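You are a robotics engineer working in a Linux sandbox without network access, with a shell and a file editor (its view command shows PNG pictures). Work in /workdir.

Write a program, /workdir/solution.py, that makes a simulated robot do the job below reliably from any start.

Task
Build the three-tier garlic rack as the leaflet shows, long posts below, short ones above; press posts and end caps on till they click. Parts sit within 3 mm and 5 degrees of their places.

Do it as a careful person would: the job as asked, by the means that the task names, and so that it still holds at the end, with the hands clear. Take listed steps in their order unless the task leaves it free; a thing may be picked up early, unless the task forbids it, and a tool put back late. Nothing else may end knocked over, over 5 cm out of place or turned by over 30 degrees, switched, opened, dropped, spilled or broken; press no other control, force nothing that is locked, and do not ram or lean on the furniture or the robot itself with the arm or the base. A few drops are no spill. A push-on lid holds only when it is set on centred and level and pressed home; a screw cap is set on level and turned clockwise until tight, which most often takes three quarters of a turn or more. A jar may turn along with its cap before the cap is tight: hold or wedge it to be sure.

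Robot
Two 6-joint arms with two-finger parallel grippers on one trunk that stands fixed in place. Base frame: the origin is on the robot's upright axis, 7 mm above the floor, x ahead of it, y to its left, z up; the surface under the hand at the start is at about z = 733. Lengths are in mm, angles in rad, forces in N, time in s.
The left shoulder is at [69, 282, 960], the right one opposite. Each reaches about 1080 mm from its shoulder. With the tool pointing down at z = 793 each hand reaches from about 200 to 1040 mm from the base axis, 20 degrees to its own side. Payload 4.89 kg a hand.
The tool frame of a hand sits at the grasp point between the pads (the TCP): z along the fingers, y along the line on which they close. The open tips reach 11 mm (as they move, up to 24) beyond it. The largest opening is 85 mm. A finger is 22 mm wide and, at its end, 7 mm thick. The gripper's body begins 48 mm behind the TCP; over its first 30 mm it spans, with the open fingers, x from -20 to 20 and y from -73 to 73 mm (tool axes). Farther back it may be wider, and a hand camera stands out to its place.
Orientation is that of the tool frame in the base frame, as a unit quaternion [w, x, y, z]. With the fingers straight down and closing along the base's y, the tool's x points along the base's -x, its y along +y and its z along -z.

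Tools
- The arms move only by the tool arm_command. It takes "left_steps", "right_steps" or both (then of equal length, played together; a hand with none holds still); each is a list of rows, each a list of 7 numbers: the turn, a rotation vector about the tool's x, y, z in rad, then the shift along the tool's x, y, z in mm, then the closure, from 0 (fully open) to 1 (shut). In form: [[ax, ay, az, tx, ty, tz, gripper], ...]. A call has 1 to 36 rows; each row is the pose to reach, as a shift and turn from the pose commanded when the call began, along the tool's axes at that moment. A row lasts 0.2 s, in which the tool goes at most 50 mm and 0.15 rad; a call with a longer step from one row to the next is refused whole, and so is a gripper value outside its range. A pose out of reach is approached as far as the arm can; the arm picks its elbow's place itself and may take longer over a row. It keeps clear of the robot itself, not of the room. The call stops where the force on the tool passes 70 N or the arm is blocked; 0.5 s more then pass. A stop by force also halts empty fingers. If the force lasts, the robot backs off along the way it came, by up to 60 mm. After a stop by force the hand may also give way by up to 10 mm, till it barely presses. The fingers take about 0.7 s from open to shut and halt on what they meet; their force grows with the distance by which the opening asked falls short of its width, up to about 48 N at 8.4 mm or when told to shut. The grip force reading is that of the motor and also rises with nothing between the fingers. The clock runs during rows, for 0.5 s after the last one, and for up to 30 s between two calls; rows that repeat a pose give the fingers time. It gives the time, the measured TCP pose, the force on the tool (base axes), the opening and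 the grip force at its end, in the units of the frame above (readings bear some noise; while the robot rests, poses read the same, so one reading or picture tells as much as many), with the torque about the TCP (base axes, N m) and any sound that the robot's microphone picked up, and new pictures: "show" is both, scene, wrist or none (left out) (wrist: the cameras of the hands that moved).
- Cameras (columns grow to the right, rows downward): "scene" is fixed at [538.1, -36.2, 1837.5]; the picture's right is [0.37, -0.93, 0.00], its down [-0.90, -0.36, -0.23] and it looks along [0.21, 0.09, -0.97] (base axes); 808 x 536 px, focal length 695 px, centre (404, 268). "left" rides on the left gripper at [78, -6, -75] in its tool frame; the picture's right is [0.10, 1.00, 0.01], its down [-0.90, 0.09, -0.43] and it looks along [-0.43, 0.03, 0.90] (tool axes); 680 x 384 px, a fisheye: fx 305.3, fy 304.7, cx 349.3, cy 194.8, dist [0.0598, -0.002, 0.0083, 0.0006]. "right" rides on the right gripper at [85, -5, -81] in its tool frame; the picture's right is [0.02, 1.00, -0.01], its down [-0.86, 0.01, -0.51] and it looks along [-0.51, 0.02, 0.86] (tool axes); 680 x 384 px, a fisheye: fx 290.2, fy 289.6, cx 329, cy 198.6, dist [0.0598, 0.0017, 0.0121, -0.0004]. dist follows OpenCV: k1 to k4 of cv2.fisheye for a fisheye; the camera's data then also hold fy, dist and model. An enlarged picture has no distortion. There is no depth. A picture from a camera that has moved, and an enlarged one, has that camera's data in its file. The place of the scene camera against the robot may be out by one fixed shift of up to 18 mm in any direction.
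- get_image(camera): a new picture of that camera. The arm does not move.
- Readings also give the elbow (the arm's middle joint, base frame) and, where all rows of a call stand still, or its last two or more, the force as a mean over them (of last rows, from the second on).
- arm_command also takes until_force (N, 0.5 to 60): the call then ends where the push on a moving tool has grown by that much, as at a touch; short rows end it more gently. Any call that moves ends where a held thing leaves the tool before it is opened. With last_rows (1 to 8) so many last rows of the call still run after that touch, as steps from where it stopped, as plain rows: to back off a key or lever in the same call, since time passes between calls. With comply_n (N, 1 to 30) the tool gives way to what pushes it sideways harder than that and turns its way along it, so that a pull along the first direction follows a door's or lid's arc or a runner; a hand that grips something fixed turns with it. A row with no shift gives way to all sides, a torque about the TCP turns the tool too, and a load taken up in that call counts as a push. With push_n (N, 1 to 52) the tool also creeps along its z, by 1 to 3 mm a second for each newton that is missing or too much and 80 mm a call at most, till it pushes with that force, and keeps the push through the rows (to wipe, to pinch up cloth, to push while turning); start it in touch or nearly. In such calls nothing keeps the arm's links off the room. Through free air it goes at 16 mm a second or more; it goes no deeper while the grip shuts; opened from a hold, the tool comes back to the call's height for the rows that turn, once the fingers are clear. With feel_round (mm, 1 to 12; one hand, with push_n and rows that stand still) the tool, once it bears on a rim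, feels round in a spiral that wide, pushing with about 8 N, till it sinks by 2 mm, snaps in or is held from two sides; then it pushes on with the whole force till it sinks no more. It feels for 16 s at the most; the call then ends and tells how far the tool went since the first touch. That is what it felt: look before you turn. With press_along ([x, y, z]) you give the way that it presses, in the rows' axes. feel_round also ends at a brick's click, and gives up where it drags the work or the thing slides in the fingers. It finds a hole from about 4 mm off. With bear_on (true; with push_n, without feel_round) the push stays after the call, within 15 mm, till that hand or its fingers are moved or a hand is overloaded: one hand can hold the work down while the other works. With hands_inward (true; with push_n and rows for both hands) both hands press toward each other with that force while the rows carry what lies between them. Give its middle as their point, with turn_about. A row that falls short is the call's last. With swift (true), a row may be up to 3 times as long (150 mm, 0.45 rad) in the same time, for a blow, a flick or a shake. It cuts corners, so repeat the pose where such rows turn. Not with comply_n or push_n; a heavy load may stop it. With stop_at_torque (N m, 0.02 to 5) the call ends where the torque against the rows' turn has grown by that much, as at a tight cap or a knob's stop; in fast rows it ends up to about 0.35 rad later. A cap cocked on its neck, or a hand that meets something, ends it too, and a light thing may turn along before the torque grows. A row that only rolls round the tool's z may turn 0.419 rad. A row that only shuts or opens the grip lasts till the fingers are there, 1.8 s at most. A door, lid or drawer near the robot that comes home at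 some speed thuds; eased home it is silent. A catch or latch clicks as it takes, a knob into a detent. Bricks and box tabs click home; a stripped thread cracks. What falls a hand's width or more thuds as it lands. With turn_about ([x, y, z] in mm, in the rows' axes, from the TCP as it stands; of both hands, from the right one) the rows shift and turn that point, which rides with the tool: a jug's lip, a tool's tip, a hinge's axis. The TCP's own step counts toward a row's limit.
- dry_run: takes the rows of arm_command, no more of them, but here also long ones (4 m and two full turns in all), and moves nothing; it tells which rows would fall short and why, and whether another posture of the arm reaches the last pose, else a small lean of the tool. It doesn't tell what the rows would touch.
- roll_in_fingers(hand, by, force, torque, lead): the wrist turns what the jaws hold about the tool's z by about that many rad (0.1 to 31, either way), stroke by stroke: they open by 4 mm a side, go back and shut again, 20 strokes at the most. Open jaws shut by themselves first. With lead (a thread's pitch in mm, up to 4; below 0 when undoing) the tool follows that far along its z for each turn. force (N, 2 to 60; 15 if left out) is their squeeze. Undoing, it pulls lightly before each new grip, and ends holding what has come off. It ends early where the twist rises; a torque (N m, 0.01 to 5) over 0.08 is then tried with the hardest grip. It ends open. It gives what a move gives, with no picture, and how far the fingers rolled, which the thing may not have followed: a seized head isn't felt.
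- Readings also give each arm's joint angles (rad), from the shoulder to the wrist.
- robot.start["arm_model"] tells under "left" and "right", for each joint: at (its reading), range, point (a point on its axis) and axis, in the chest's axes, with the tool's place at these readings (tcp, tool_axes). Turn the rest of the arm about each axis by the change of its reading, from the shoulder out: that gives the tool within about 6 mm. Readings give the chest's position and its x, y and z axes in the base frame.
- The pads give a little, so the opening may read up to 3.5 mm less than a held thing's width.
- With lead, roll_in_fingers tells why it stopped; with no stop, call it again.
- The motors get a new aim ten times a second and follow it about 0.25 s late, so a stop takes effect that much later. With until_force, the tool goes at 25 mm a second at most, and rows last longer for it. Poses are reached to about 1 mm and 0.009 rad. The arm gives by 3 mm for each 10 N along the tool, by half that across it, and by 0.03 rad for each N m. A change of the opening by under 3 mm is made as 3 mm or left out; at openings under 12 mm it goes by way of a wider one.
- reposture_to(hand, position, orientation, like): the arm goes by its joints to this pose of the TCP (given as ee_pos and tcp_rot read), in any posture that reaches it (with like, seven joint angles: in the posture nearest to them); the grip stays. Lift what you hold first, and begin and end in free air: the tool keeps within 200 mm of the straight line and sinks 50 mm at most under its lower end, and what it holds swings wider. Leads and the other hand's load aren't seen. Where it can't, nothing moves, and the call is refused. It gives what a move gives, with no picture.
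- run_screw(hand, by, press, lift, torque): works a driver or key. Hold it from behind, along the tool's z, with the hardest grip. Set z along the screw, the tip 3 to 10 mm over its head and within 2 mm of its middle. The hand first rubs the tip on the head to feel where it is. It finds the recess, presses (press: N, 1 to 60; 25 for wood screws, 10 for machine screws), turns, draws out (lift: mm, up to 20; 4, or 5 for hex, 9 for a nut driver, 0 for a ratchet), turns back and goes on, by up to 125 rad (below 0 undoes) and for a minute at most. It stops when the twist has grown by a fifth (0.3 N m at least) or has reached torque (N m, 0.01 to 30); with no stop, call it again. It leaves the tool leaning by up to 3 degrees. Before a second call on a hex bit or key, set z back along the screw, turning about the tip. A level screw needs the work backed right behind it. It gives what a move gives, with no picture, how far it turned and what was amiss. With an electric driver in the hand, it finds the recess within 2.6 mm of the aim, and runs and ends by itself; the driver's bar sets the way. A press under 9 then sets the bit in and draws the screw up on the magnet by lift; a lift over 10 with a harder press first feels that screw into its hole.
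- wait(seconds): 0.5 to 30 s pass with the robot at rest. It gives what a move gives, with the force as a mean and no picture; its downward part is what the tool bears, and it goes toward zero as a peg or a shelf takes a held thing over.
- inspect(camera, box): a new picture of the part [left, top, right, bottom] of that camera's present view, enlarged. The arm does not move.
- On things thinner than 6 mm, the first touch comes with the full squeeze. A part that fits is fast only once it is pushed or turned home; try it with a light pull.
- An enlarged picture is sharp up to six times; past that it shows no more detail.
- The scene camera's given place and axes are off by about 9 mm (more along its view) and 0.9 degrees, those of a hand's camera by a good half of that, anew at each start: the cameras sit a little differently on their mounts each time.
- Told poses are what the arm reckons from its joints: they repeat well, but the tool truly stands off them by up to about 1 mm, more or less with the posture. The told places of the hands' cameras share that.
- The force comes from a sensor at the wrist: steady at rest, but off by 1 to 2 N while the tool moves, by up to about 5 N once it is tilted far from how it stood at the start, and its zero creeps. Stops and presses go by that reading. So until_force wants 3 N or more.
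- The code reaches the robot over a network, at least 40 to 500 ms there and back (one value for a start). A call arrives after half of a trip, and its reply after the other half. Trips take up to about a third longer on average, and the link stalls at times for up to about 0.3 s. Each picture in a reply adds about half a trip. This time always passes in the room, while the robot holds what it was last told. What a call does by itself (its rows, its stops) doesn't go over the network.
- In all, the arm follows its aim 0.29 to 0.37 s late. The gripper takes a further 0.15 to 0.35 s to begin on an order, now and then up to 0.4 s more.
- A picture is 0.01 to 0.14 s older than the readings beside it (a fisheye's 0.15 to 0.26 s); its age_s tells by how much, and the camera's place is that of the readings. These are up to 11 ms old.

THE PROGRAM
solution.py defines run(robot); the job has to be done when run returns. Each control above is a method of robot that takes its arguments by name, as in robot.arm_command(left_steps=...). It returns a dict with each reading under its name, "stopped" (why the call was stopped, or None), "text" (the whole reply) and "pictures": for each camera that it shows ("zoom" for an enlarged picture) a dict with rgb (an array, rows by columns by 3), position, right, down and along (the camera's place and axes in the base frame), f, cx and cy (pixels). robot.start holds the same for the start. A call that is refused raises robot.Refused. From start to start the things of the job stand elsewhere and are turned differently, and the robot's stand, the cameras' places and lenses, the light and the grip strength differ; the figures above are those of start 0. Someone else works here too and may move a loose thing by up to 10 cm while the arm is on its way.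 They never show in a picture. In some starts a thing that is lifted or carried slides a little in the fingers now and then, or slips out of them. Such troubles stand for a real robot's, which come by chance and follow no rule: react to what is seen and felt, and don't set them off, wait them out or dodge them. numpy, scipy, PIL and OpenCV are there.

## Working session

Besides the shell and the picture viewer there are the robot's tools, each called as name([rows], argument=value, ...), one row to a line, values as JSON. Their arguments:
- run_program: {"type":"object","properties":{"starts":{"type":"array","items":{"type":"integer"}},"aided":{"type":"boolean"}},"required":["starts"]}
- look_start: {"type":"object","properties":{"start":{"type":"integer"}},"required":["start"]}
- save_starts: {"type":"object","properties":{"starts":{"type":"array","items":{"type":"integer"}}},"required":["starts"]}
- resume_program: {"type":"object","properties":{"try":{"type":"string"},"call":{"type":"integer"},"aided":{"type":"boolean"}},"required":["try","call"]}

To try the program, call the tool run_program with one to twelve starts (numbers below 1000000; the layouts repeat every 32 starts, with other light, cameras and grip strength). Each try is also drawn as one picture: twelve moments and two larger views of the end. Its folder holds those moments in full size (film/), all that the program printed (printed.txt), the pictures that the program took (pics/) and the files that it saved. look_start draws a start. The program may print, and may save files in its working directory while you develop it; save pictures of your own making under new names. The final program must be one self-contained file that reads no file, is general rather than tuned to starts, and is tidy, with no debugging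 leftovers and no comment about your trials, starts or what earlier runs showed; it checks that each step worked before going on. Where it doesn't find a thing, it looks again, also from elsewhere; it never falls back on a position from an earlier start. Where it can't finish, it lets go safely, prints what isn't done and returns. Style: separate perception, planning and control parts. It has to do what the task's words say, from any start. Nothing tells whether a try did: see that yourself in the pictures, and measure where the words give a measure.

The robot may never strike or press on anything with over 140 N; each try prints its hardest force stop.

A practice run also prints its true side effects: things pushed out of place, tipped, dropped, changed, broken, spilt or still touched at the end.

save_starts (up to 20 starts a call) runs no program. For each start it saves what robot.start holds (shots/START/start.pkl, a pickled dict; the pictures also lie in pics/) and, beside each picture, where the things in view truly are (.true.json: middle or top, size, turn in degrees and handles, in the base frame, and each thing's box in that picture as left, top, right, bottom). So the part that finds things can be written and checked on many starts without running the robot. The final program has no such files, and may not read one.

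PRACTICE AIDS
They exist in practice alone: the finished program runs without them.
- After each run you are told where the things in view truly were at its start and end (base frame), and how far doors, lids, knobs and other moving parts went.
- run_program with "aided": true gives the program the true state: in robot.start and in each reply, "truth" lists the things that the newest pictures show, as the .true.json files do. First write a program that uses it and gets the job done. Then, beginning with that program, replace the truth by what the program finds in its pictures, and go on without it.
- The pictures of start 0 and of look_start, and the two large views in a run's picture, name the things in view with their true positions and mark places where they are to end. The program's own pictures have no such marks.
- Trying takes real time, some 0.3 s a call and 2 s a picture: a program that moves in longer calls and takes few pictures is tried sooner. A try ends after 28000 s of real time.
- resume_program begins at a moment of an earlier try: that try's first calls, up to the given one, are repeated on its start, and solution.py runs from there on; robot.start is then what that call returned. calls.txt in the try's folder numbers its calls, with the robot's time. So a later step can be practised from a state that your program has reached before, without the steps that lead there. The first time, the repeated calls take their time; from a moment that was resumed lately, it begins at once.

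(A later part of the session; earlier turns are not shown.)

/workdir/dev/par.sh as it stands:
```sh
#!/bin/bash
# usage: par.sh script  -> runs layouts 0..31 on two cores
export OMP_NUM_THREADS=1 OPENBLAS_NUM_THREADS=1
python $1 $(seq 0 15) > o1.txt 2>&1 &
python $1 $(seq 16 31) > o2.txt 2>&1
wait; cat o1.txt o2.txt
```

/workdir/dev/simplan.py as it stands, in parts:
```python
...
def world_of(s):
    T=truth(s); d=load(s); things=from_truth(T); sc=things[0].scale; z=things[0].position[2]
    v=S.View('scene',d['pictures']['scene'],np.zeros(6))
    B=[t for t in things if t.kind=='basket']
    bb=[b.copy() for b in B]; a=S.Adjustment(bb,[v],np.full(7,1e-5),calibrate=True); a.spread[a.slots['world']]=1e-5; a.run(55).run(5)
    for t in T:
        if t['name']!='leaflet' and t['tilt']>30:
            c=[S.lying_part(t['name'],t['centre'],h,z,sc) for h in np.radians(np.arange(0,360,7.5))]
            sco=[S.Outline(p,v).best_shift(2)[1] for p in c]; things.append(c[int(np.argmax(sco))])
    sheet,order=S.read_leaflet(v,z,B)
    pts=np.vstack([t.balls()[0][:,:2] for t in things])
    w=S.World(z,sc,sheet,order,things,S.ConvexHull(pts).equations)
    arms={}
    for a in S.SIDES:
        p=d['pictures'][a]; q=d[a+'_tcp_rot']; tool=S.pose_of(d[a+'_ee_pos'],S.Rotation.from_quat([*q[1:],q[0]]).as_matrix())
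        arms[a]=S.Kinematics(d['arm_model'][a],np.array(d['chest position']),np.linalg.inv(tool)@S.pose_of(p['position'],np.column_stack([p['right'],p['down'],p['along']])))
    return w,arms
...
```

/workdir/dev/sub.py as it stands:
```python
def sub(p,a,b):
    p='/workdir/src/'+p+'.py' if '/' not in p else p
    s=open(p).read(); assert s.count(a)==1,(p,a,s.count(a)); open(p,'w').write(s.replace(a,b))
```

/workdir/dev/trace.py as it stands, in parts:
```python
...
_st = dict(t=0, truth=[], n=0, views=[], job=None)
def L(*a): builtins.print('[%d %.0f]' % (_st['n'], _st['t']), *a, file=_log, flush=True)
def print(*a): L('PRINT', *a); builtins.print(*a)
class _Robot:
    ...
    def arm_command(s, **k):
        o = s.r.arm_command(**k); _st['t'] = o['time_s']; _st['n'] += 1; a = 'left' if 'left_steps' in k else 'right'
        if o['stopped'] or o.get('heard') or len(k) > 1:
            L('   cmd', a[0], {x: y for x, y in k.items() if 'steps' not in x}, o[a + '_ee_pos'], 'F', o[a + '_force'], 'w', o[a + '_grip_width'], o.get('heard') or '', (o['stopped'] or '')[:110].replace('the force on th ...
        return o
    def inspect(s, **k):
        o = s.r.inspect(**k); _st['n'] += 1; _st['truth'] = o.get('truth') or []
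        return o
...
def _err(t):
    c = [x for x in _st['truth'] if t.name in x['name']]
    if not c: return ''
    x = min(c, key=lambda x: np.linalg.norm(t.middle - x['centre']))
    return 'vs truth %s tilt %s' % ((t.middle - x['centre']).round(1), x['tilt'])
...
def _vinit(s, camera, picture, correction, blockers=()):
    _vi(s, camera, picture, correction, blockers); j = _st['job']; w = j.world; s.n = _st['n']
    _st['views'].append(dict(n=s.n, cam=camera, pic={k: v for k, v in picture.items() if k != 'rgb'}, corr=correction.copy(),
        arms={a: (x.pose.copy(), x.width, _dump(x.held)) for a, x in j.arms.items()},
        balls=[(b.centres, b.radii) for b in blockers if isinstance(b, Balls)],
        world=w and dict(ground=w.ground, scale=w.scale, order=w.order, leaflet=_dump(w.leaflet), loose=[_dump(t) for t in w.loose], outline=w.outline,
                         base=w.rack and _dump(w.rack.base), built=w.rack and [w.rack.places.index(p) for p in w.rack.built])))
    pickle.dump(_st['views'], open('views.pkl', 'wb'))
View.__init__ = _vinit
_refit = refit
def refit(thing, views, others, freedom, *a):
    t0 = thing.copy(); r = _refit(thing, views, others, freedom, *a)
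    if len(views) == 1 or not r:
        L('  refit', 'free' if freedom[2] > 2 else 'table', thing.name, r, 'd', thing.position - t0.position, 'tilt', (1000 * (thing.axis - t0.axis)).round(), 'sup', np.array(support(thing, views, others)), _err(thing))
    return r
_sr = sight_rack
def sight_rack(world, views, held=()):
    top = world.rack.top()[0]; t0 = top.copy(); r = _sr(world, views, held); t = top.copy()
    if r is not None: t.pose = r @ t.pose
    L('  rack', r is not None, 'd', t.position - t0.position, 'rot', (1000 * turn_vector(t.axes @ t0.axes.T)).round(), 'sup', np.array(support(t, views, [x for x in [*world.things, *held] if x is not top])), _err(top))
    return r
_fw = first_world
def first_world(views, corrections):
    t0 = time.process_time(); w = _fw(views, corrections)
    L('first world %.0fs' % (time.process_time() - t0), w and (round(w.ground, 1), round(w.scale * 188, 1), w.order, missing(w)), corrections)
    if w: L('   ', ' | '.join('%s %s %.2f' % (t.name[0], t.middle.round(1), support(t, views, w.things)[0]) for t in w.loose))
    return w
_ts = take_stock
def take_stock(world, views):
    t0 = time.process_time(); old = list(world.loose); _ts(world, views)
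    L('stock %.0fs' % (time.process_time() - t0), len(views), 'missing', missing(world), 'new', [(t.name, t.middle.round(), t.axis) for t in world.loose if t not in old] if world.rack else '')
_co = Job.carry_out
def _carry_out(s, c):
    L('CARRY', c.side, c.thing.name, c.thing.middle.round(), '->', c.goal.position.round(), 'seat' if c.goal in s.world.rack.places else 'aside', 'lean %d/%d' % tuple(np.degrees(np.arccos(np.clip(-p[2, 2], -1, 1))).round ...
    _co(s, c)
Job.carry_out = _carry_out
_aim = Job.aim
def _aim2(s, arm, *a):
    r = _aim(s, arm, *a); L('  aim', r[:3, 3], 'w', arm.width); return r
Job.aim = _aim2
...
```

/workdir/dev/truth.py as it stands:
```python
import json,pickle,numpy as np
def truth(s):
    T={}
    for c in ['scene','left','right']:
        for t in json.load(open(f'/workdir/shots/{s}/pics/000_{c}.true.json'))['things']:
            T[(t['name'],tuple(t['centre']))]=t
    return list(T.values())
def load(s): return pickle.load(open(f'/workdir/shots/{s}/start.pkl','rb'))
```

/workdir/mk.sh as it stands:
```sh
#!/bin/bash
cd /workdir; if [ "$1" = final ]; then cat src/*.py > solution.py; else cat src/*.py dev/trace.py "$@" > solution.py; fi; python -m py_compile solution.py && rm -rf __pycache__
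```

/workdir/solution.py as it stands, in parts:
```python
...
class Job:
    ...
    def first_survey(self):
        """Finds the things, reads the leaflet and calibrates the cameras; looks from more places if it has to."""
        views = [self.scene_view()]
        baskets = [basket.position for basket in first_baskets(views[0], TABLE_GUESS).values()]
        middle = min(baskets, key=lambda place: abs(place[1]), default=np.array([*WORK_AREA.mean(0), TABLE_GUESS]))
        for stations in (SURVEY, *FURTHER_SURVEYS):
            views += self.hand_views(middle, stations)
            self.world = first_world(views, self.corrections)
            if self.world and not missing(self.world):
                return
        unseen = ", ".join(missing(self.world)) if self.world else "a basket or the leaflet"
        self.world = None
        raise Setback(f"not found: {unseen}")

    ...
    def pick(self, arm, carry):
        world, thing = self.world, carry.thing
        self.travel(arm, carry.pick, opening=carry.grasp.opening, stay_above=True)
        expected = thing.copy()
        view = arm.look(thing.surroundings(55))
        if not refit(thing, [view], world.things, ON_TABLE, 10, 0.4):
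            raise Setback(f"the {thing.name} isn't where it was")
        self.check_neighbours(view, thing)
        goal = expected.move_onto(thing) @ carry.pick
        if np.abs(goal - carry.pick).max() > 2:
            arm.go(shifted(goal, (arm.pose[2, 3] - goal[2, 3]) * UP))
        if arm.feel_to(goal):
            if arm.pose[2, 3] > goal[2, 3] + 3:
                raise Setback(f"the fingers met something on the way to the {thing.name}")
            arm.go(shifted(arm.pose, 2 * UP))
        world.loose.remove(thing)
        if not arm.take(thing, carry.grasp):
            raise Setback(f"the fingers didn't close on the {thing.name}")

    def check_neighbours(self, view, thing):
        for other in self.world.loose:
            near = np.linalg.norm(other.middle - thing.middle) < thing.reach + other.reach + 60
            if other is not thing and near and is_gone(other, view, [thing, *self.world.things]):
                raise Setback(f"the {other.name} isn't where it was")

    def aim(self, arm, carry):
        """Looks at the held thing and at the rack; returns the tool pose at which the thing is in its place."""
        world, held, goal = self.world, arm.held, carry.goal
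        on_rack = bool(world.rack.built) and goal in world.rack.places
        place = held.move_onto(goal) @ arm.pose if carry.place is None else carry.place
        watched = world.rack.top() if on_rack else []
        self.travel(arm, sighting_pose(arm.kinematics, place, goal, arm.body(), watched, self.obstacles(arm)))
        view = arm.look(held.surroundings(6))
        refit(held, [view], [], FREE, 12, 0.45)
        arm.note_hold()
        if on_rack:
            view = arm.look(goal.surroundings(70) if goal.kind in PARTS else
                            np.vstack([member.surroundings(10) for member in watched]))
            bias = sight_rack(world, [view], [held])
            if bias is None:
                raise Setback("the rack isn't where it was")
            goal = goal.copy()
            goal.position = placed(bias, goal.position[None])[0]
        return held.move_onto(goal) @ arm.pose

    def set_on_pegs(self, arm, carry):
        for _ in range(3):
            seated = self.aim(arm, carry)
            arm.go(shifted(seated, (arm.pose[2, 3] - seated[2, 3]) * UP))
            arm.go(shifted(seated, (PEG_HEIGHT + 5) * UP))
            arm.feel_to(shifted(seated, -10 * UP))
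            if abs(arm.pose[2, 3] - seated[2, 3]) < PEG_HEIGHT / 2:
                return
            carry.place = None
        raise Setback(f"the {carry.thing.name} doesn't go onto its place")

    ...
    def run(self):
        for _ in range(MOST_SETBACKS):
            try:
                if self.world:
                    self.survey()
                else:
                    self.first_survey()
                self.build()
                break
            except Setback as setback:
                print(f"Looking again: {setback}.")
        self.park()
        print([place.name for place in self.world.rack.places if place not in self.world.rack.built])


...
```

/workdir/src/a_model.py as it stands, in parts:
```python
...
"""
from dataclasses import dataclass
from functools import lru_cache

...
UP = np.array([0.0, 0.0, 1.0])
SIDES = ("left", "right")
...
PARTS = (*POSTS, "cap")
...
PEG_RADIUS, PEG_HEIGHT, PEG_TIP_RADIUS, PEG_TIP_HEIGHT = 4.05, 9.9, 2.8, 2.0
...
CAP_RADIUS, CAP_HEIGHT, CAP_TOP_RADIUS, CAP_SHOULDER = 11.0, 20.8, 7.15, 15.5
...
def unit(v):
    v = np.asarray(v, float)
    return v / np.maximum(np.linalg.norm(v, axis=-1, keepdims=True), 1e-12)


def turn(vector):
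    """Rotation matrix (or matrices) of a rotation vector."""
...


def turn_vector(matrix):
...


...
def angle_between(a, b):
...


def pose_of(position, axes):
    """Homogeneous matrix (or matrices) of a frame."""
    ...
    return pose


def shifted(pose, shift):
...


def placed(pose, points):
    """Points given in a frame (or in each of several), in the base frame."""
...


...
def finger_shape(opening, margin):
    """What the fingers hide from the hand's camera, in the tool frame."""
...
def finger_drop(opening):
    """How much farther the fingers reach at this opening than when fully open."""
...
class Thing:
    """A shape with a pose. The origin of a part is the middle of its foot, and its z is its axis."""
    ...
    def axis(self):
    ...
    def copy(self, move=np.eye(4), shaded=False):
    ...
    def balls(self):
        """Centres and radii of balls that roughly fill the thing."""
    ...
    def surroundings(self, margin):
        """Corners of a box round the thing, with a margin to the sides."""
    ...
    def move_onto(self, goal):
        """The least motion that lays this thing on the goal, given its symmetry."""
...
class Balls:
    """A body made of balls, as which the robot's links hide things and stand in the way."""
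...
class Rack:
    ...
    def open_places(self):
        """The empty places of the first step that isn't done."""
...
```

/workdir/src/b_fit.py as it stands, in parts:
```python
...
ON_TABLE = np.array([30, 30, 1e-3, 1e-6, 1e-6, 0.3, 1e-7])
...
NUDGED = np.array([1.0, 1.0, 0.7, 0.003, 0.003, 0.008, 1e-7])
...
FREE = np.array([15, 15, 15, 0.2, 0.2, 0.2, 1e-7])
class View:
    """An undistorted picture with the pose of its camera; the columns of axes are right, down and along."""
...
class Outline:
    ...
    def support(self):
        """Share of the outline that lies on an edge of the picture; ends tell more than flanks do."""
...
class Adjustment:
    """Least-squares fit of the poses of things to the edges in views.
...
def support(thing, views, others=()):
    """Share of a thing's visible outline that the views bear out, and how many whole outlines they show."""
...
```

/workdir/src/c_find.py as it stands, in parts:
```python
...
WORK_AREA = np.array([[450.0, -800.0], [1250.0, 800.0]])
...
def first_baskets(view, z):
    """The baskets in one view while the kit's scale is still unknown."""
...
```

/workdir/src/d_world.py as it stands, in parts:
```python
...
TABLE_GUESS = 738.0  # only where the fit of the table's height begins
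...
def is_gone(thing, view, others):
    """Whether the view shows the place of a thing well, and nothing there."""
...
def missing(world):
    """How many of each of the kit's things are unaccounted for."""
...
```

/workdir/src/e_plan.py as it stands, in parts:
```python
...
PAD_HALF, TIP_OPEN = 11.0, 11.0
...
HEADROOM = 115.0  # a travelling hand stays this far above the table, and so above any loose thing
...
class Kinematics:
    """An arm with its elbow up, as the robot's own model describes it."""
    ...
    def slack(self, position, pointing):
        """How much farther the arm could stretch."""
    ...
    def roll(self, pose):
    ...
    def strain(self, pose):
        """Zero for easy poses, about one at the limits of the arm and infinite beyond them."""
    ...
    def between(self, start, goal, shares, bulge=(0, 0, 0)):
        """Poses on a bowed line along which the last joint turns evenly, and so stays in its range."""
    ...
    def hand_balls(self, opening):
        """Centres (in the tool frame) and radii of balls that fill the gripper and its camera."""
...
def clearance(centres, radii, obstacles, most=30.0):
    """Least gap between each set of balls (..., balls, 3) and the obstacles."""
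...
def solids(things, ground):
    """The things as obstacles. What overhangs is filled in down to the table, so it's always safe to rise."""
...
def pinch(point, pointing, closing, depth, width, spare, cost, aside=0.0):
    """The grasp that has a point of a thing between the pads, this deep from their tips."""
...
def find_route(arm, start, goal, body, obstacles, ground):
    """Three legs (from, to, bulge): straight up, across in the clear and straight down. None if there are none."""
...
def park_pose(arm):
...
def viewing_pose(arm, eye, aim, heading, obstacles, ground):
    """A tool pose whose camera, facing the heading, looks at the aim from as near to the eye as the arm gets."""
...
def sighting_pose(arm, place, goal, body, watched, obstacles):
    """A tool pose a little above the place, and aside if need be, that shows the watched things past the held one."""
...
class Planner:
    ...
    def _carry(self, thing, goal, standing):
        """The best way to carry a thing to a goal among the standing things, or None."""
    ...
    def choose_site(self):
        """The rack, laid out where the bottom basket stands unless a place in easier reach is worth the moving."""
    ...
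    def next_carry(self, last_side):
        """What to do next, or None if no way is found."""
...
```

```bash
cd /workdir/dev && python - <<'E'
from sub import sub
# ---- model
sub('a_model','''        return pose_of(goal.position, axes) @ np.linalg.inv(self.pose)

''','''        return pose_of(goal.position, axes) @ np.linalg.inv(self.pose)

    def gap_to(self, goal):
        """How far the thing is from lying on the goal, where it is farthest."""
        points = self.balls()[0]
        return np.linalg.norm(placed(self.move_onto(goal), points) - points, axis=1).max()

''')
sub('a_model','''.min(1)



class Rack''','''.min(1)


class Rack''')
sub('a_model','''    def inset(self, points):''','''    def basket(self, colour):
        """The loose basket of this colour, or None."""
        return next((thing for thing in self.loose if thing.colour == colour), None)

    def inset(self, points):''')
sub('a_model','''CORNERS = np.array''','''SEATED = 4.5  # nearer than this to its place, a thing is over its peg and not on top of it
CORNERS = np.array''')
# ---- world
sub('d_world','''        Adjustment(seen, views, NUDGED, others, rigid=True).run(2)
''','''        for fine_mm in (2, 0):
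            Adjustment(seen, views, NUDGED, others, rigid=True).run(fine_mm)
''')
sub('d_world','''def refit(thing, views, others, freedom, search_mm, least_support=0.5):
    """Moves a thing to where the views show it, close to where it was; False if they don't."""
    others = [other for other in others if other is not thing]
''','''def refit(thing, views, world, least_support=0.5):
    """Moves a thing to where the views show it, close to where it was; False if they don't."""
    others = [other for other in world.things if other is not thing]
    centres, radii = thing.balls()
    on_table = abs((centres[:, 2] - radii).min() - world.ground) < 3 and not 0.01 < abs(thing.axis[2]) < 0.9999
''')
sub('d_world','''    for search in (2, search_mm):
        seen = thing.copy()
        Adjustment([seen], views, freedom, others).run(search)
''','''    for search_mm in (2, 9):
        seen = thing.copy()
        Adjustment([seen], views, ON_TABLE if on_table else FREE, others).run(search_mm)
''')
sub('d_world','''    world.loose = [thing for thing in world.loose if refit(thing, views, world.things, ON_TABLE, 6)]
''','''    world.loose = [thing for thing in world.loose
                   if refit(thing, views, world) or support(thing, views, world.things)[1] < 0.25]
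''')
sub('d_world','refit(part, views, world.things, FREE, 8, 0.65)','refit(part, views, world, 0.65)')
# ---- planning
sub('e_plan','''        grasps.append(pinch((height if part.axis[2] > -0.9 else length - height) * UP,
''','''        cost += 0.4 * np.exp(-(np.sin(angle - END_ON) / 0.25) ** 2)
        grasps.append(pinch((height if part.axis[2] > -0.9 else length - height) * UP,
''')
sub('e_plan','''SIGHTING_HEIGHT = 32.0
''','''SIGHTING_HEIGHT = 32.0
END_ON = -0.72  # held at this angle, a part shows the hand's camera only its end
''')
sub('e_plan','''def grasp_options(arm, thing, grasps, obstacles, ground):''','''def hover_pose(pose, ground):
    """The pose over a grasp from which the hand sees the thing and is clear of it."""
    return shifted(pose, np.maximum(55, ground + HEADROOM + 15 - pose[..., 2, 3:]) * UP)


def pressing_pose(part, pose):
    """With the tool turned as in the pose: where its shut fingertips touch a cap's top or a post's shoulder."""
    width, top = (0.0, CAP_HEIGHT * part.scale) if part.kind == "cap" else (2 * PEG_RADIUS, part.body_height)
    lean = -pose[2, 0]
    edge = [PAD_HALF * np.clip(lean / 0.1, -1, 1), 0, TIP_OPEN + finger_drop(width) - 6 * lean ** 12]
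    return pose_of(part.position + top * UP - pose[:3, :3] @ edge, pose[:3, :3])


def grasp_options(arm, thing, grasps, obstacles, ground, failed=()):''')
sub('e_plan','''    reached = np.isfinite(costs)
''','''    for pose in failed:
        costs += 0.8 * (np.linalg.norm((poses - pose) * [2, 2, 2, 0.03], axis=(-2, -1)) < 1.5)
    reached = np.isfinite(costs)
''')
sub('e_plan','''        self._options = {}

''','''        self.failed = []  # tool poses that didn't work, and are avoided from then on
        self._options = {}

''')
sub('e_plan','grasp_options(arm, end, grasps, obstacles, self.world.ground)','grasp_options(arm, end, grasps, obstacles, self.world.ground, self.failed)')
sub('e_plan','''        baskets = [next(thing for thing in world.loose if thing.colour == colour) for colour in world.order]
''','''        baskets = [world.basket(colour) for colour in world.order]
''')
sub('e_plan','''        carries = [[self._carry(thing, seat, world.things) for seat in seats] for thing in things]
''','''        carries = [[self._carry(thing, seat, world.things) for seat in seats] for thing in things]
        for carry in sum(carries, []):
            if carry and carry.thing.gap_to(carry.goal) < 4 * SEATED:
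                return carry
''')
sub('e_plan','np.vstack([0 * UP, 40 * ring, 80 * ring, 130 * ring])','np.vstack([0 * UP, 45 * ring, 90 * ring, 135 * ring, 180 * ring])')
sub('e_plan','np.linalg.norm(shifts[i]) / 500','np.linalg.norm(shifts[i]) / 700')
E
cat > ../src/f_control.py <<'E'

# ======================================================================================
# Control: one arm
# ======================================================================================

FULL_OPENING = 85.0
ROW_SHIFT, ROW_TURN = 47.0, 0.14
TOUCH = 6.0
STIFFNESS = 1.4  # N for each mm that the arm is told to go on against something, at the least


class Setback(Exception):
    """A step didn't go as planned; the table has to be looked at again."""


class Arm:
    """Moves one arm, and keeps track of its pose, of what it holds and of the clicks that it makes."""

    def __init__(self, robot, side, corrections):
        self.robot, self.side, self.corrections = robot, side, corrections
        self.clicks = 0
        self._note(robot.start)
        self.opening = self._held_width = self.width
        self.held = self.hold = None
        self.lens = robot.start["pictures"][side]
        camera = pose_of(self.lens["position"], np.column_stack([self.lens[k] for k in ("right", "down", "along")]))
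        self.kinematics = Kinematics(robot.start["arm_model"][side], np.array(robot.start["chest position"]),
                                     np.linalg.inv(self.pose) @ camera)

    def _note(self, reply):
        w, x, y, z = reply[f"{self.side}_tcp_rot"]
        self.pose = pose_of(reply[f"{self.side}_ee_pos"], Rotation.from_quat([x, y, z, w]).as_matrix())
        self.width = reply[f"{self.side}_grip_width"]
        self.clicks += any(sound in str(reply.get("heard")) for sound in ("snap", "click"))

    def _send(self, poses, openings=None, **options):
        """Runs through the poses, one a row; returns why it was stopped, if it was."""
        openings = [self.opening] * len(poses) if openings is None else openings
        origin, rows, stopped = self.pose, [], None
        for count, (pose, self.opening) in enumerate(zip(poses, openings), 1):
            step = np.linalg.inv(origin) @ pose
            rows.append([*turn_vector(step[:3, :3]), *step[:3, 3], np.clip(1 - self.opening / FULL_OPENING, 0, 1)])
            if count == len(poses) or len(rows) == 36 or np.linalg.norm(rows[-1][:3]) > 2.7:
                try:
                    reply = self.robot.arm_command(**{f"{self.side}_steps": np.array(rows).tolist()}, **options)
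                except self.robot.Refused as refusal:
                    raise Setback(f"a move was refused ({refusal})") from refusal
                self._note(reply)
                origin, rows, stopped = pose, [], reply["stopped"]
                if stopped:
                    break
        if self.held:
            self.held.pose = self.pose @ self.hold
            if self.width < max(0.6 * self._held_width, self._held_width - 15):
                thing, self.held = self.held, None
                raise Setback(f"the {thing.name} slipped out of the fingers")
        return stopped

    def _leg(self, start, goal, bulge=(0, 0, 0)):
        """Poses that ease out of the start and into the goal, no farther apart than a row allows."""
        for count in range(1, 200):
            poses = self.kinematics.between(start, goal, (1 - np.cos(np.linspace(0, np.pi, count + 1))) / 2, bulge)
            steps = np.linalg.inv(poses[:-1]) @ poses[1:]
            sizes = np.maximum(np.linalg.norm(steps[:, :3, 3], axis=1) / ROW_SHIFT,
                               np.linalg.norm(turn_vector(steps[:, :3, :3]), axis=1) / ROW_TURN)
            if sizes.max() < 1 and sizes[-1] < 0.3:
                break
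        return list(poses[1:])

    def _arrive(self, poses, openings=None):
        stopped = self._send(poses, openings)
        if stopped or np.linalg.norm(self.pose[:3, 3] - poses[-1][:3, 3]) > 5:
            raise Setback(f"the {self.side} hand didn't get there ({stopped or 'out of reach'})")

    def body(self):
        """Balls, in the tool frame, of the hand and what it holds."""
        centres, radii = self.kinematics.hand_balls(self.width)
        if self.held:
            more, sizes = self.held.balls()
            return np.vstack([centres, placed(np.linalg.inv(self.pose), more)]), np.append(radii, sizes)
        return centres, radii

    def as_obstacle(self):
        return Balls(*self.kinematics.balls(self.pose, *self.body()))

    def above(self, pose):
        """How much higher than in this pose the tool is."""
        return self.pose[2, 3] - pose[2, 3]

    def travel(self, goal, obstacles, ground, opening=None):
        """Goes up, across and down to the goal; the fingers take the new opening once they are up."""
        route = find_route(self.kinematics, self.pose, goal, self.body(), obstacles, ground)
        if route is None:
            raise Setback(f"there is no clear way for the {self.side} hand")
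        up, across, down = (self._leg(*leg) for leg in route)
        rest = across + down + [goal] * 2
        self._arrive(up + rest, [self.opening] * len(up) + [opening or self.opening] * len(rest))

    def go(self, *goals):
        """Short, straight moves."""
        legs = [self._leg(start, goal) for start, goal in zip((self.pose, *goals), goals)]
        self._arrive(sum(legs, []) + [goals[-1]])

    def feel_to(self, goal, force=TOUCH):
        """Moves slowly toward the goal till it is there or has pushed with the force; returns whether it pushed."""
        count = int(np.clip(np.linalg.norm(goal[:3, 3] - self.pose[:3, 3]) / 4.5, 1, 34)) + 1
        poses = self.kinematics.between(self.pose, goal, np.arange(1, count + 1) / count)
        return bool(self._send([*poses, goal], until_force=force))

    def feel_round(self):
        """Circles what it holds on top of a peg till it sinks onto it, and eases off."""
        self._send([self.pose] * 3, push_n=2 * TOUCH, feel_round=4, press_along=(-UP @ self.pose[:3, :3]).tolist())
        self._send([shifted(self.pose, TOUCH / STIFFNESS * UP)])

    def press(self, force):
        """Presses straight down and eases off again."""
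        goal = shifted(self.pose, -(4 + force / STIFFNESS) * UP)
        if not self.feel_to(goal, force):
            self._send([shifted(self.pose, self.above(goal) * UP)])

    def set_fingers(self, opening):
        self.held = None
        self._send([self.pose] * 2, [opening] * 2)

    def take(self, thing, grasp, pose):
        """Shuts the fingers at about the grasp's pose; returns whether they hold something as wide as the thing."""
        self.set_fingers(0.0)
        if not max(grasp.width - 3.5, 0.6 * grasp.width) < self.width < grasp.width + 3.5:
            self.set_fingers(grasp.opening)
            return False
        miss = np.linalg.inv(self.pose) @ pose
        between_pads = pose_of(miss[:3, 3] * [1, 0, 1], turn(turn_vector(miss[:3, :3]) * [0, 1, 0]))
        thing.pose = self.pose @ between_pads @ np.linalg.inv(grasp.pose)
        self.held, self._held_width = thing, self.width
        self.note_hold()
        return True

    def note_hold(self):
        self.hold = np.linalg.inv(self.pose) @ self.held.pose

    def look(self, points):
        """An enlarged view, by the hand's camera, that takes in the points."""
        local = placed(np.linalg.inv(self.pose @ self.kinematics.camera), points)
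        angle = angle_between(local, UP)[:, None]
        angle = angle * (1 + self.lens["dist"][0] * angle ** 2)
        pixels = [self.lens["cx"], self.lens["cy"]] + self.lens["f"] * angle * unit(local[:, :2])
        rows, columns = self.lens["rgb"].shape[:2]
        low, high = np.array([0.15 * columns, 0]), np.array([0.85 * columns, rows])
        box = [*np.clip(pixels.min(0) - 10, low, high - 60), *np.clip(pixels.max(0) + 10, low + 60, high)]
        picture = self.robot.inspect(camera=self.side, box=[int(edge) for edge in box])["pictures"]["zoom"]
        fingers = Thing("fingers", self.pose[:3, 3], self.pose[:3, :3], shape=finger_shape(round(self.width), 1))
        return View(self.side, picture, self.corrections[self.side], [fingers])

E
cat > ../src/g_job.py <<'E'

# ======================================================================================
# Control: the job
# ======================================================================================

GRIP_PRESSES, FINGERTIP_PRESSES = (28.0, 42.0), (40.0, 52.0, 60.0)
PATIENCE = 8  # setbacks in a row, with nothing built in between, before the job is given up
MOST_CARRIES = 45

# Camera place, aim (both from the middle of the things, y toward the arm's own side) and heading in degrees.
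SURVEYS = ((((-160, 130, 440), (-100, 130, 25), 0), ((-175, 100, 245), (0, 0, 25), -30),
            ((15, 0, 325), (0, 0, 25), -165)),
           (((-60, 330, 420), (0, 200, 0), -100), ((-20, 60, 480), (130, 100, 0), -150)),
           (((-330, 200, 330), (-150, 60, 0), -30), ((-250, 300, 450), (100, 300, 100), 0)))


class Job:
    """Builds the rack one carry at a time; after any setback it surveys the table anew and goes on from there."""

    def __init__(self, robot):
        self.robot = robot
        self.corrections = {camera: np.zeros(6) for camera in ("scene", *SIDES)}
        self.arms = {side: Arm(robot, side, self.corrections) for side in SIDES}
        self.world = self.planner = self.carry = None
        self.unclicked = []

    @property
    def ground(self):
        return self.world.ground if self.world else TABLE_GUESS + 20

    def obstacles(self, arm):
        things = solids(self.world.things, self.ground) if self.world else []
        return things + [other.as_obstacle() for other in self.arms.values() if other is not arm]

    def has_room(self, arm, pose):
        hand = arm.kinematics.balls(pose, *arm.kinematics.hand_balls(arm.width))
        return np.isfinite(arm.kinematics.strain(pose)) and clearance(*hand, self.obstacles(arm)) > -1

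    def travel(self, arm, goal, opening=None):
        arm.travel(goal, self.obstacles(arm), self.ground, opening)

    def park(self, but=None):
        for arm in self.arms.values():
            goal = park_pose(arm.kinematics)
            if arm is not but and not np.allclose(arm.pose, goal, atol=10):
                self.travel(arm, goal)

    # ---- Surveys

    def scene_view(self):
        self.park()
        rows, columns = self.robot.start["pictures"]["scene"]["rgb"].shape[:2]
        picture = self.robot.inspect(camera="scene", box=[0, 0, columns, rows])["pictures"]["zoom"]
        return View("scene", picture, self.corrections["scene"], [arm.as_obstacle() for arm in self.arms.values()])

    def hand_views(self, middle, stations):
        views = []
        for arm in self.arms.values():
            self.park(but=arm)
            mirror = np.array([1, np.sign(arm.kinematics.base[1]), 1])
            for eye, aim, heading in stations:
                pose = viewing_pose(arm.kinematics, middle + eye * mirror, middle + aim * mirror,
                                    np.radians(heading) * mirror[1], self.obstacles(arm), self.ground)
                if pose is not None:
                    with suppress(Setback):
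                        self.travel(arm, pose, FULL_OPENING)
                        views.append(arm.look(placed(pose @ arm.kinematics.camera, np.c_[225 * CORNERS, [300] * 4])))
        return views

    def first_survey(self):
        """Finds the things, reads the leaflet and calibrates the cameras; looks from more places if it has to."""
        views = [self.scene_view()]
        baskets = [basket.position for basket in first_baskets(views[0], TABLE_GUESS).values()]
        middle = min(baskets, key=lambda place: abs(place[1]), default=np.array([*WORK_AREA.mean(0), TABLE_GUESS]))
        for stations in SURVEYS:
            views += self.hand_views(middle, stations)
            self.world = first_world(views, self.corrections)
            if self.world and not missing(self.world):
                self.planner = Planner({side: arm.kinematics for side, arm in self.arms.items()}, self.world)
                return
        raise Setback(f"not found: {', '.join(missing(self.world)) if self.world else 'a basket or the leaflet'}")

    def survey(self):
        """Finds out where everything is now; looks from more places if something is missing."""
        views = [self.scene_view()]
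        for stations in SURVEYS:
            views += self.hand_views(self.world.rack.base.position, stations)
            take_stock(self.world, views)
            if not missing(self.world):
                return

    # ---- The steps of a carry

    def pick(self, arm, carry):
        """Looks at the thing from just above, feels down round it and takes it."""
        world, thing = self.world, carry.thing
        self.travel(arm, hover_pose(carry.pick, self.ground), carry.grasp.opening)
        expected = thing.copy()
        view = arm.look(thing.surroundings(50))
        if not refit(thing, [view], world, 0.4) or thing.gap_to(expected) > 8:
            raise Setback(f"the {thing.name} isn't where it was")
        for other in world.loose:
            if other is not thing and is_gone(other, view, world.things):
                raise Setback(f"the {other.name} isn't where it was")
        goal = expected.move_onto(thing) @ carry.pick
        if thing.gap_to(expected) > 2:
            arm.go(shifted(goal, arm.above(goal) * UP))
        if arm.feel_to(goal):
            if arm.above(goal) > 3:
                raise Setback(f"the fingers met something on the way to the {thing.name}")
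            arm.go(shifted(arm.pose, 2 * UP))
        if not arm.take(thing, carry.grasp, goal):
            raise Setback(f"the fingers didn't close on the {thing.name}")
        world.loose.remove(thing)

    def aim(self, arm, goal, place):
        """Looks at the held thing and at the rack; returns the tool pose at which the thing lies on the goal."""
        world, held = self.world, arm.held
        watched = world.rack.top() if world.rack.built and goal in world.rack.places else []
        self.travel(arm, sighting_pose(arm.kinematics, place, goal, arm.body(), watched, self.obstacles(arm)))
        sight_held(held, arm.pose, arm.look(held.surroundings(6)))
        arm.note_hold()
        if watched:
            wanted = [goal.surroundings(65)] if goal.kind in PARTS else [member.surroundings(5) for member in watched]
            tilt = sight_rack(world, [arm.look(np.vstack(wanted))], [held])
            if tilt is None:
                raise Setback("the rack isn't where it was")
            goal = goal.copy(pose_of(goal.copy(tilt).position - goal.position, np.eye(3)))
        place = held.move_onto(goal) @ arm.pose
        if not self.has_room(arm, place):
            raise Setback(f"the {held.name} has to be taken anew")
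        return place

    def set_down(self, arm, carry):
        """Lowers the held thing onto its goal; the height at which it touches tells whether it got there."""
        place, clicks = carry.place, arm.clicks
        for attempt in range(3):
            place = self.aim(arm, carry.goal, place)
            arm.go(shifted(place, max(arm.above(place), 2 * PEG_HEIGHT) * UP), shifted(place, (PEG_HEIGHT + 5) * UP))
            arm.feel_to(shifted(place, -10 * UP))
            if attempt and carry.goal in self.world.rack.places and SEATED < arm.above(place) < PEG_HEIGHT + 3:
                arm.feel_round()
            if arm.clicks > clicks or abs(arm.above(place)) < SEATED:
                return
        raise Setback(f"the {carry.thing.name} doesn't go onto its place")

    def press_home(self, arm, carry, clicks):
        """Presses a post or cap till it clicks: in the grip and, if that slips or isn't enough, with the fingertips."""
        part, touch = arm.held.copy(), arm.pose
        arm.held = None
        self.world.rack.built.append(carry.goal)
        self.unclicked.append(carry.goal)
        try:
            for force in GRIP_PRESSES:
                if arm.clicks == clicks and arm.above(touch) > -2.5:
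                    arm.press(force)
            if arm.clicks == clicks:
                arm.set_fingers(carry.grasp.opening)
                over = shifted(pressing_pose(part, touch), 3 * UP)
                arm.go(shifted(arm.pose, -arm.above(over) * UP), over)
                arm.set_fingers(0.0)
                for force in FINGERTIP_PRESSES:
                    if arm.clicks == clicks:
                        arm.press(force)
        finally:
            arm.set_fingers(carry.grasp.opening)
        if arm.clicks > clicks:
            self.unclicked.remove(carry.goal)

    def release(self, arm, carry):
        """Lets go of a thing that needs no pressing, and looks whether it stays."""
        thing = carry.goal.copy()
        arm.set_fingers(carry.grasp.opening)
        self.world.loose.append(thing)
        arm.go(hover_pose(arm.pose, self.ground))
        if not refit(thing, [arm.look(thing.surroundings(30))], self.world) or thing.gap_to(carry.goal) > SEATED:
            raise Setback(f"the {thing.name} doesn't sit where it was put")

    def carry_out(self, carry):
        arm, failed, self.carry = self.arms[carry.side], self.planner.failed, carry
        self.park(but=arm)
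        failed.append(carry.pick)
        self.pick(arm, carry)
        failed[-1], clicks = carry.place, arm.clicks
        if carry.thing.kind == "basket" or arm.held.gap_to(carry.goal) > SEATED:
            self.set_down(arm, carry)
        if carry.thing.kind in PARTS and carry.goal in self.world.rack.places:
            self.press_home(arm, carry, clicks)
        else:
            self.release(arm, carry)
        failed.pop()

    def put_back(self):
        """Sets down what a hand still holds: where it came from or, if there's no way there, straight below."""
        carry = self.carry
        arm = carry and self.arms[carry.side]
        if arm and arm.held:
            with suppress(Setback):
                place = carry.pick @ np.linalg.inv(arm.hold @ carry.grasp.pose)
                self.travel(arm, shifted(place if self.has_room(arm, place) else carry.pick, 30 * UP))
        if arm and arm.held:
            centres, radii = arm.held.balls()
            arm.feel_to(shifted(arm.pose, (self.ground - 15 - (centres[:, 2] - radii).min()) * UP))
            arm.set_fingers(carry.grasp.opening)

    # ---- The whole

    def count_in_basket(self):
        """Counts the basket whose turn it is as built in if it sits in its place."""
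        rack = self.world.rack
        for seat in rack.open_places():
            basket = self.world.basket(seat.colour) if seat.kind == "basket" else None
            if basket and basket.gap_to(seat) <= SEATED:
                self.world.loose.remove(basket)
                rack.built.append(seat)

    def build(self):
        world = self.world
        if not missing(world) and (not world.rack or len(world.rack.built) < 2):
            world.loose += world.rack.built if world.rack else []
            world.rack = self.planner.choose_site()
        for _ in range(MOST_CARRIES):
            self.count_in_basket()
            if not world.rack.open_places():
                return
            carry = self.planner.next_carry(self.carry and self.carry.side)
            if carry is None:
                break
            self.carry_out(carry)
        raise Setback("no way is found to go on")

    def undone(self):
        rack = self.world and self.world.rack
        if not rack:
            return ["the whole rack"]
        return [*(f"a {place.name} isn't on" for place in rack.places if place not in rack.built),
                *(f"a {place.name} didn't click" for place in self.unclicked)]

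    def run(self):
        setbacks, before = 0, None
        while setbacks < PATIENCE:
            try:
                self.put_back()
                if self.planner:
                    self.survey()
                else:
                    self.first_survey()
                self.build()
                break
            except Setback as setback:
                print(f"Looking again: {setback}.")
                setbacks, before = setbacks + 1 if self.undone() == before else 1, self.undone()
        for last_step in (self.put_back, self.park):
            with suppress(Setback):
                last_step()
        print(f"Not done: {'; '.join(self.undone())}." if self.undone() else "The rack is built.")


def run(robot):
    Job(robot).run()
E
python - <<'E'
from sub import sub
sub('a_model','from dataclasses import dataclass\n','from contextlib import suppress\nfrom dataclasses import dataclass\n')
T='/workdir/dev/trace.py'
s=open(T).read()
a=s.index('_refit = refit'); b=s.index('_fw = first_world')
s=s[:a]+'''_refit = refit
def refit(thing, views, world, *a):
    t0 = thing.copy(); r = _refit(thing, views, world, *a)
    if len(views) == 1 or not r:
        L('  refit', thing.name, r, 'd', (thing.position - t0.position).round(1), 'tilt', (1000 * (thing.axis - t0.axis)).round(), 'gap %.1f' % thing.gap_to(t0), 'sup', np.array(support(thing, views, world.things)), _err(thing))
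    return r
_sh = sight_held
def sight_held(held, tool, view):
    t0 = held.copy(); _sh(held, tool, view)
    L('  held', held.name, 'SLID' * int(held.gap_to(t0) > 2.5), 'd', (held.position - t0.position).round(1), 'tilt', (1000 * (held.axis - t0.axis)).round(), 'sup', np.array(support(held.copy(shaded=True), [view])), _err(held))
_sr = sight_rack
def sight_rack(world, views, held=()):
    top = world.rack.top()[0]; t0 = top.copy(); r = _sr(world, views, held); t = top.copy()
    if r is not None: t.pose = r @ t.pose
    L('  rack', r is not None, 'd', (t.position - t0.position).round(1), 'rot', (1000 * turn_vector(t.axes @ t0.axes.T)).round(), 'sup', np.array(support(t, views, [x for x in [*world.things, *held] if x is not top])), _err(top))
    return r
_tk = Arm.take
def _take(s, thing, grasp, pose):
    r = _tk(s, thing, grasp, pose)
    if not r: L('  take failed: widths', _st['w'][-3:], 'wanted %.1f' % grasp.width)
    return r
Arm.take = _take
_ar = Arm._arrive
def _arrive(s, poses, openings=None):
    p0 = s.pose
    try: _ar(s, poses, openings)
    except Setback as e:
        L('  ARRIVE', e, 'from', p0[:3, 3], 'goal', poses[-1][:3, 3], poses[-1][:3, 2], 'at', s.pose[:3, 3], 'slack %.0f roll %.2f' % (s.kinematics.slack(poses[-1][:3, 3], poses[-1][:3, 2]), s.kinematics.roll(poses[-1])), len(poses)); L('  TEXT', repr(_st['text'])); raise
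Arm._arrive = _arrive
'''+s[b:]
s=s.replace("        if o['stopped'] or o.get('heard') or len(k) > 1:","        _st['text'] = o['text']; _st.setdefault('w', []).append(o[a + '_grip_width'])\n        if 'feel_round' in k: L('  TEXT', repr(o['text'][:500]))\n        if o['stopped'] or o.get('heard') or len(k) > 1:")
s=s.replace("corr=correction.copy(),","corr=correction.copy(), truth=_st['truth'],")
s=s.replace("if 'steps' not in x}","if 'steps' not in x and x != 'press_along'}")
open(T,'w').write(s)
E
cd .. && ./mk.sh && cd dev && ./par.sh simplan.py | cut -c1-330
```

```text
0 site [833. -47.]->[833. -47.] lL20/0.1 lL0/0.0 lL0/0.0 lR10/0.0 yL10/0.0 sL20/0.3 sR10/0.0 sR0/0.0 sL0/0.0 rR0/0.0 cL30/0.4 cL10/0.1 cR20/0.2 cR10/0.1 n=14 t=0+3
1 site [805. -31.]->[805. -31.] lR10/0.0 lR0/0.0 lR0/0.0 lL20/0.1 rR0/0.0 sR20/0.1 sR20/0.1 sR0/0.0 sL0/0.0 yL10/0.0 cL20/0.2 cL10/0.1 cR20/0.2 cR10/0.1 n=14 t=0+4
2 site [867.  76.]->[867.  76.] lL30/0.3 lL0/0.0 lR10/0.0 lR0/0.0 yR20/0.4 sL20/0.1 sL0/0.0 sL0/0.0 *sR35/2.0 sR50/0.2 rL10/0.1 cL40/0.8 cR20/0.3 cL10/0.1 cL10/0.1 n=15 t=1+5
3 site [990.  90.]->[875. 150.] *lL0/0.0 *sL0/0.0 gL20/0.5 lL20/0.1 lL20/0.1 lL0/0.0 lL0/0.0 yR30/0.5 sL30/0.3 sL20/0.1 sL0/0.0 sL0/0.0 rL10/0.0 cL30/0.6 cL30/0.4 cL10/0.1 cL10/0.1 n=17 t=1+4
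4 site [864.   3.]->[864.   3.] lR30/0.3 lR0/0.0 lL20/0.1 lL0/0.0 rL0/0.0 sR30/0.3 sL20/0.1 sL0/0.0 sR0/0.0 yR20/0.1 cR30/0.8 cL30/0.4 cL10/0.1 cR10/0.1 n=14 t=0+3
5 site [837. -14.]->[837. -14.] lL20/0.1 lL0/0.0 lL0/0.0 lR10/0.0 yL0/0.1 sR30/0.3 sR0/0.0 sL0/0.0 sL0/0.0 rR10/0.1 cL30/0.7 cL10/0.1 cR10/0.2 cR10/0.1 n=14 t=0+3
6 site [857.  94.]->[857.  94.] lL20/0.1 lL0/0.0 lR20/0.1 lR0/0.0 rL0/0.0 sL30/0.4 sL0/0.0 sL0/0.0 sR20/0.1 yR20/0.3 cL30/0.6 cL30/0.4 cL10/0.1 cL10/0.1 n=14 t=0+3
7 site [853. -41.]->[853. -41.] lR20/0.1 lR0/0.0 lL0/0.0 lL10/0.0 rR0/0.1 sR20/0.2 sR0/0.0 sL20/0.1 sL0/0.0 yL10/0.2 cR30/0.5 cR10/0.1 cL20/0.2 cL10/0.1 n=14 t=1+3
8 site [827.  74.]->[827.  74.] lR20/0.1 lR0/0.0 lL0/0.0 lL0/0.0 rR0/0.0 sR30/0.7 sR0/0.0 sR10/0.1 sL10/0.0 yL0/0.0 cR30/0.4 cR10/0.1 cL10/0.2 cL10/0.1 n=14 t=0+3
9 site [ 890. -104.]->[ 890. -104.] lR30/0.3 lR10/0.0 lR0/0.0 lL10/0.0 rL20/0.4 sR40/0.7 sR10/0.0 sR0/0.0 sL20/0.1 yR10/0.1 cR40/0.8 cR20/0.2 cR20/0.2 cR10/0.1 n=14 t=0+3
10 site [882. -52.]->[882. -52.] *sR30/0.4 lL30/0.3 lL0/0.0 lR20/0.1 lR0/0.0 rL20/0.1 sL30/0.4 sR20/0.1 sR0/0.0 sL0/0.0 yR10/0.0 cL40/0.8 cR30/0.4 cR10/0.1 cL10/0.1 n=15 t=0+3
11 site [ 873. -123.]->[ 873. -123.] *sR30/0.4 lR20/0.2 lR10/0.0 lR0/0.0 lL10/0.0 rR0/0.0 sR10/0.0 sR0/0.0 sL30/0.5 *sR40/0.5 sR50/0.3 yL30/0.5 cR30/0.5 cR20/0.2 cR10/0.2 cR10/0.1 n=16 t=0+5
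12 site [911.  -4.]->[911.  -4.] lL30/0.4 lL10/0.0 lR20/0.1 lR0/0.0 yL20/0.3 sL10/0.0 sR90/2.2 sR10/0.0 *sR35/4.1 sL50/0.3 rR20/0.1 cL40/0.9 cL20/0.2 cR20/0.2 cR10/0.1 n=15 t=1+4
13 site [975. -92.]->[925. -50.] *cR10/0.0 gR10/0.4 lR40/0.7 lR10/0.0 lR0/0.0 lL20/0.1 rL20/0.2 sR40/0.8 sL30/0.4 sL10/0.0 sR10/0.0 yR20/0.4 cR40/1.8 cL30/0.4 cL20/0.2 cR20/0.2 n=16 t=0+3
14 site [918. -79.]->[918. -79.] lL40/0.8 lL10/0.0 lR10/0.1 lR0/0.0 yL20/0.4 sL40/0.5 sL20/0.1 sR20/0.1 sR0/0.0 rR20/0.2 cR40/1.2 cR20/0.2 cL20/0.2 cR10/0.1 n=14 t=0+3
15 site [881.  36.]->[881.  36.] lR30/0.3 lR0/0.0 lL20/0.1 lL0/0.0 yR10/0.1 sR30/0.3 sL20/0.1 sL0/0.0 sR0/0.0 rL10/0.0 cR40/0.8 cL30/0.4 cL10/0.1 cR10/0.1 n=14 t=1+3
16 site [ 961. -209.]->[ 900. -200.] *cR0/0.0 gR20/0.2 lR20/0.1 lR10/0.0 lR0/0.0 lR0/0.0 rL30/0.6 sL50/0.3 sR20/0.1 sR0/0.0 sR10/0.0 yR0/0.0 cR30/0.4 cR20/0.2 cR10/0.1 cR10/0.1 n=16 t=1+3
17 site [922. -91.]->[ 900. -150.] gR10/0.1 lR20/0.2 lR10/0.1 lR0/0.0 lL20/0.1 rR0/0.0 sR50/0.2 sR20/0.1 sR10/0.0 sR0/0.0 yR20/0.4 cR30/0.6 cR20/0.3 cR10/0.2 cR10/0.1 n=15 t=1+3
18 site [798. -74.]->[798. -74.] lR20/0.1 lR0/0.0 lR0/0.0 lR0/0.0 yR0/0.0 sR50/0.2 sR0/0.0 sR70/0.9 sL0/0.0 rL0/0.1 cL20/0.2 cL10/0.1 cR20/0.2 cR10/0.1 n=14 t=1+4
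19 site [ 947. -205.]->[ 900. -200.] gR10/0.0 lR20/0.2 lR10/0.0 lR0/0.0 lR0/0.0 rR20/0.3 sR30/0.3 sR10/0.0 sR10/0.0 sR0/0.0 yR0/0.0 cR30/0.4 cR20/0.2 cR10/0.2 cR10/0.1 n=15 t=0+3
20 site [956.  85.]->[900.  50.] gL20/0.3 lL30/0.3 lL0/0.0 lL10/0.0 lR20/0.1 yR20/0.1 sL30/0.3 sL10/0.0 sL0/0.0 sR20/0.1 rL20/0.3 cL40/0.9 cL20/0.2 cR20/0.3 cR10/0.1 n=15 t=1+3
21 site [ 889. -246.]->[ 889. -246.] *sR20/0.3 lR20/0.2 lR0/0.0 lR0/0.0 lR10/0.0 yR0/0.0 sR20/0.1 sR10/0.0 sR0/0.0 sR0/0.0 rR0/0.1 cR30/0.4 cR20/0.2 cR10/0.1 cR10/0.1 n=15 t=0+3
22 site [897. -18.]->[897. -18.] lR30/0.3 lR10/0.0 lL10/0.0 lR0/0.0 rL20/0.1 sR30/0.7 sR10/0.0 sR10/0.0 sL30/0.4 yR20/0.4 cR40/1.0 cR20/0.2 cL20/0.2 cL10/0.1 n=14 t=1+3
23 site [901. -84.]->[901. -84.] lR30/0.3 lR10/0.0 lR0/0.0 lL30/0.3 rR0/0.0 sR30/0.7 sR20/0.2 sR10/0.0 sL10/0.1 yL20/0.4 cR40/0.8 cR30/0.4 cR20/0.2 cR10/0.1 n=14 t=0+3
24 site [892.  43.]->[850.  50.] gL10/0.0 lL20/0.1 lL0/0.0 lR0/0.0 lR10/0.0 yR10/0.0 sL20/0.2 sL40/1.0 sL0/0.0 sL0/0.0 rL0/0.0 cL30/0.4 cL10/0.1 cR20/0.2 cR10/0.1 n=15 t=1+4
25 site [ 851. -116.]->[ 851. -116.] lR20/0.1 lR10/0.0 lR0/0.0 lR0/0.0 rL20/0.1 sR20/0.3 sR0/0.0 sR0/0.0 sL20/0.1 yR10/0.0 cR30/0.5 cR20/0.4 cR10/0.1 cR10/0.1 n=14 t=1+3
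26 site [888. 107.]->[888. 107.] lL30/0.3 lL10/0.1 lL0/0.0 lL0/0.0 rR20/0.4 sR50/0.2 sR10/0.0 sR50/0.6 sL20/0.1 yL10/0.0 cL40/0.8 cL20/0.3 cL20/0.2 cL10/0.1 n=14 t=1+3
27 site [925. 103.]->[900.  75.] gL20/0.2 lR50/1.5 lR20/0.1 lL20/0.1 lL0/0.0 yL0/0.1 sR30/0.4 sR10/0.1 sL20/0.1 sL0/0.0 rR20/0.4 cR40/0.8 cL30/0.4 cL20/0.2 cL10/0.1 n=15 t=0+3
28 site [851.  -7.]->[851.  -7.] lL20/0.1 lL0/0.0 lR10/0.0 lR0/0.0 rL0/0.0 sL20/0.1 sL0/0.0 sR50/0.3 sR20/0.1 yR10/0.1 cL30/0.4 cL10/0.1 cR20/0.2 cR10/0.1 n=14 t=1+3
29 site [901. -49.]->[875. -25.] gR20/0.1 lR20/0.1 lR0/0.0 lL20/0.1 lL0/0.0 yL10/0.1 sL20/0.1 sR20/0.1 sR0/0.0 sL0/0.0 rR10/0.1 cR20/0.4 cL30/0.4 cL10/0.1 cR10/0.1 n=15 t=0+3
30 site [924.  51.]->[900.  50.] gL10/0.1 lR30/0.3 lR10/0.0 lL20/0.1 lL0/0.0 yL0/0.1 sL0/0.0 sR70/0.9 *sR10/0.1 sR50/0.2 *sR21/2.8 sR50/0.2 rR20/0.3 cR30/0.4 cL30/0.4 cL10/0.1 cR10/0.1 n=17 t=1+7
31 site [971. -50.]->[875. -50.] gR20/0.3 lR20/0.2 lR0/0.0 lR0/0.0 lL10/0.0 rR0/0.0 sR30/0.3 sR0/0.0 sL20/0.2 sL0/0.0 yL20/0.1 cR30/0.7 cR10/0.2 cL20/0.2 cL10/0.1 n=15 t=1+3
```

```bash
cd /workdir/dev && python - <<'E'
from sub import sub
sub('g_job','''        self.world.rack.built.append(carry.goal)
        self.unclicked.append(carry.goal)
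        try:''','''        self.world.loose.append(part)
        try:''')
sub('g_job','''        if arm.clicks > clicks:
            self.unclicked.remove(carry.goal)
''','''        self.world.loose.remove(part)
        self.world.rack.built.append(carry.goal)
        if arm.clicks == clicks:
            self.unclicked.append(carry.goal)
''')
E
cd .. && ./mk.sh
```

```text
(no output)
```

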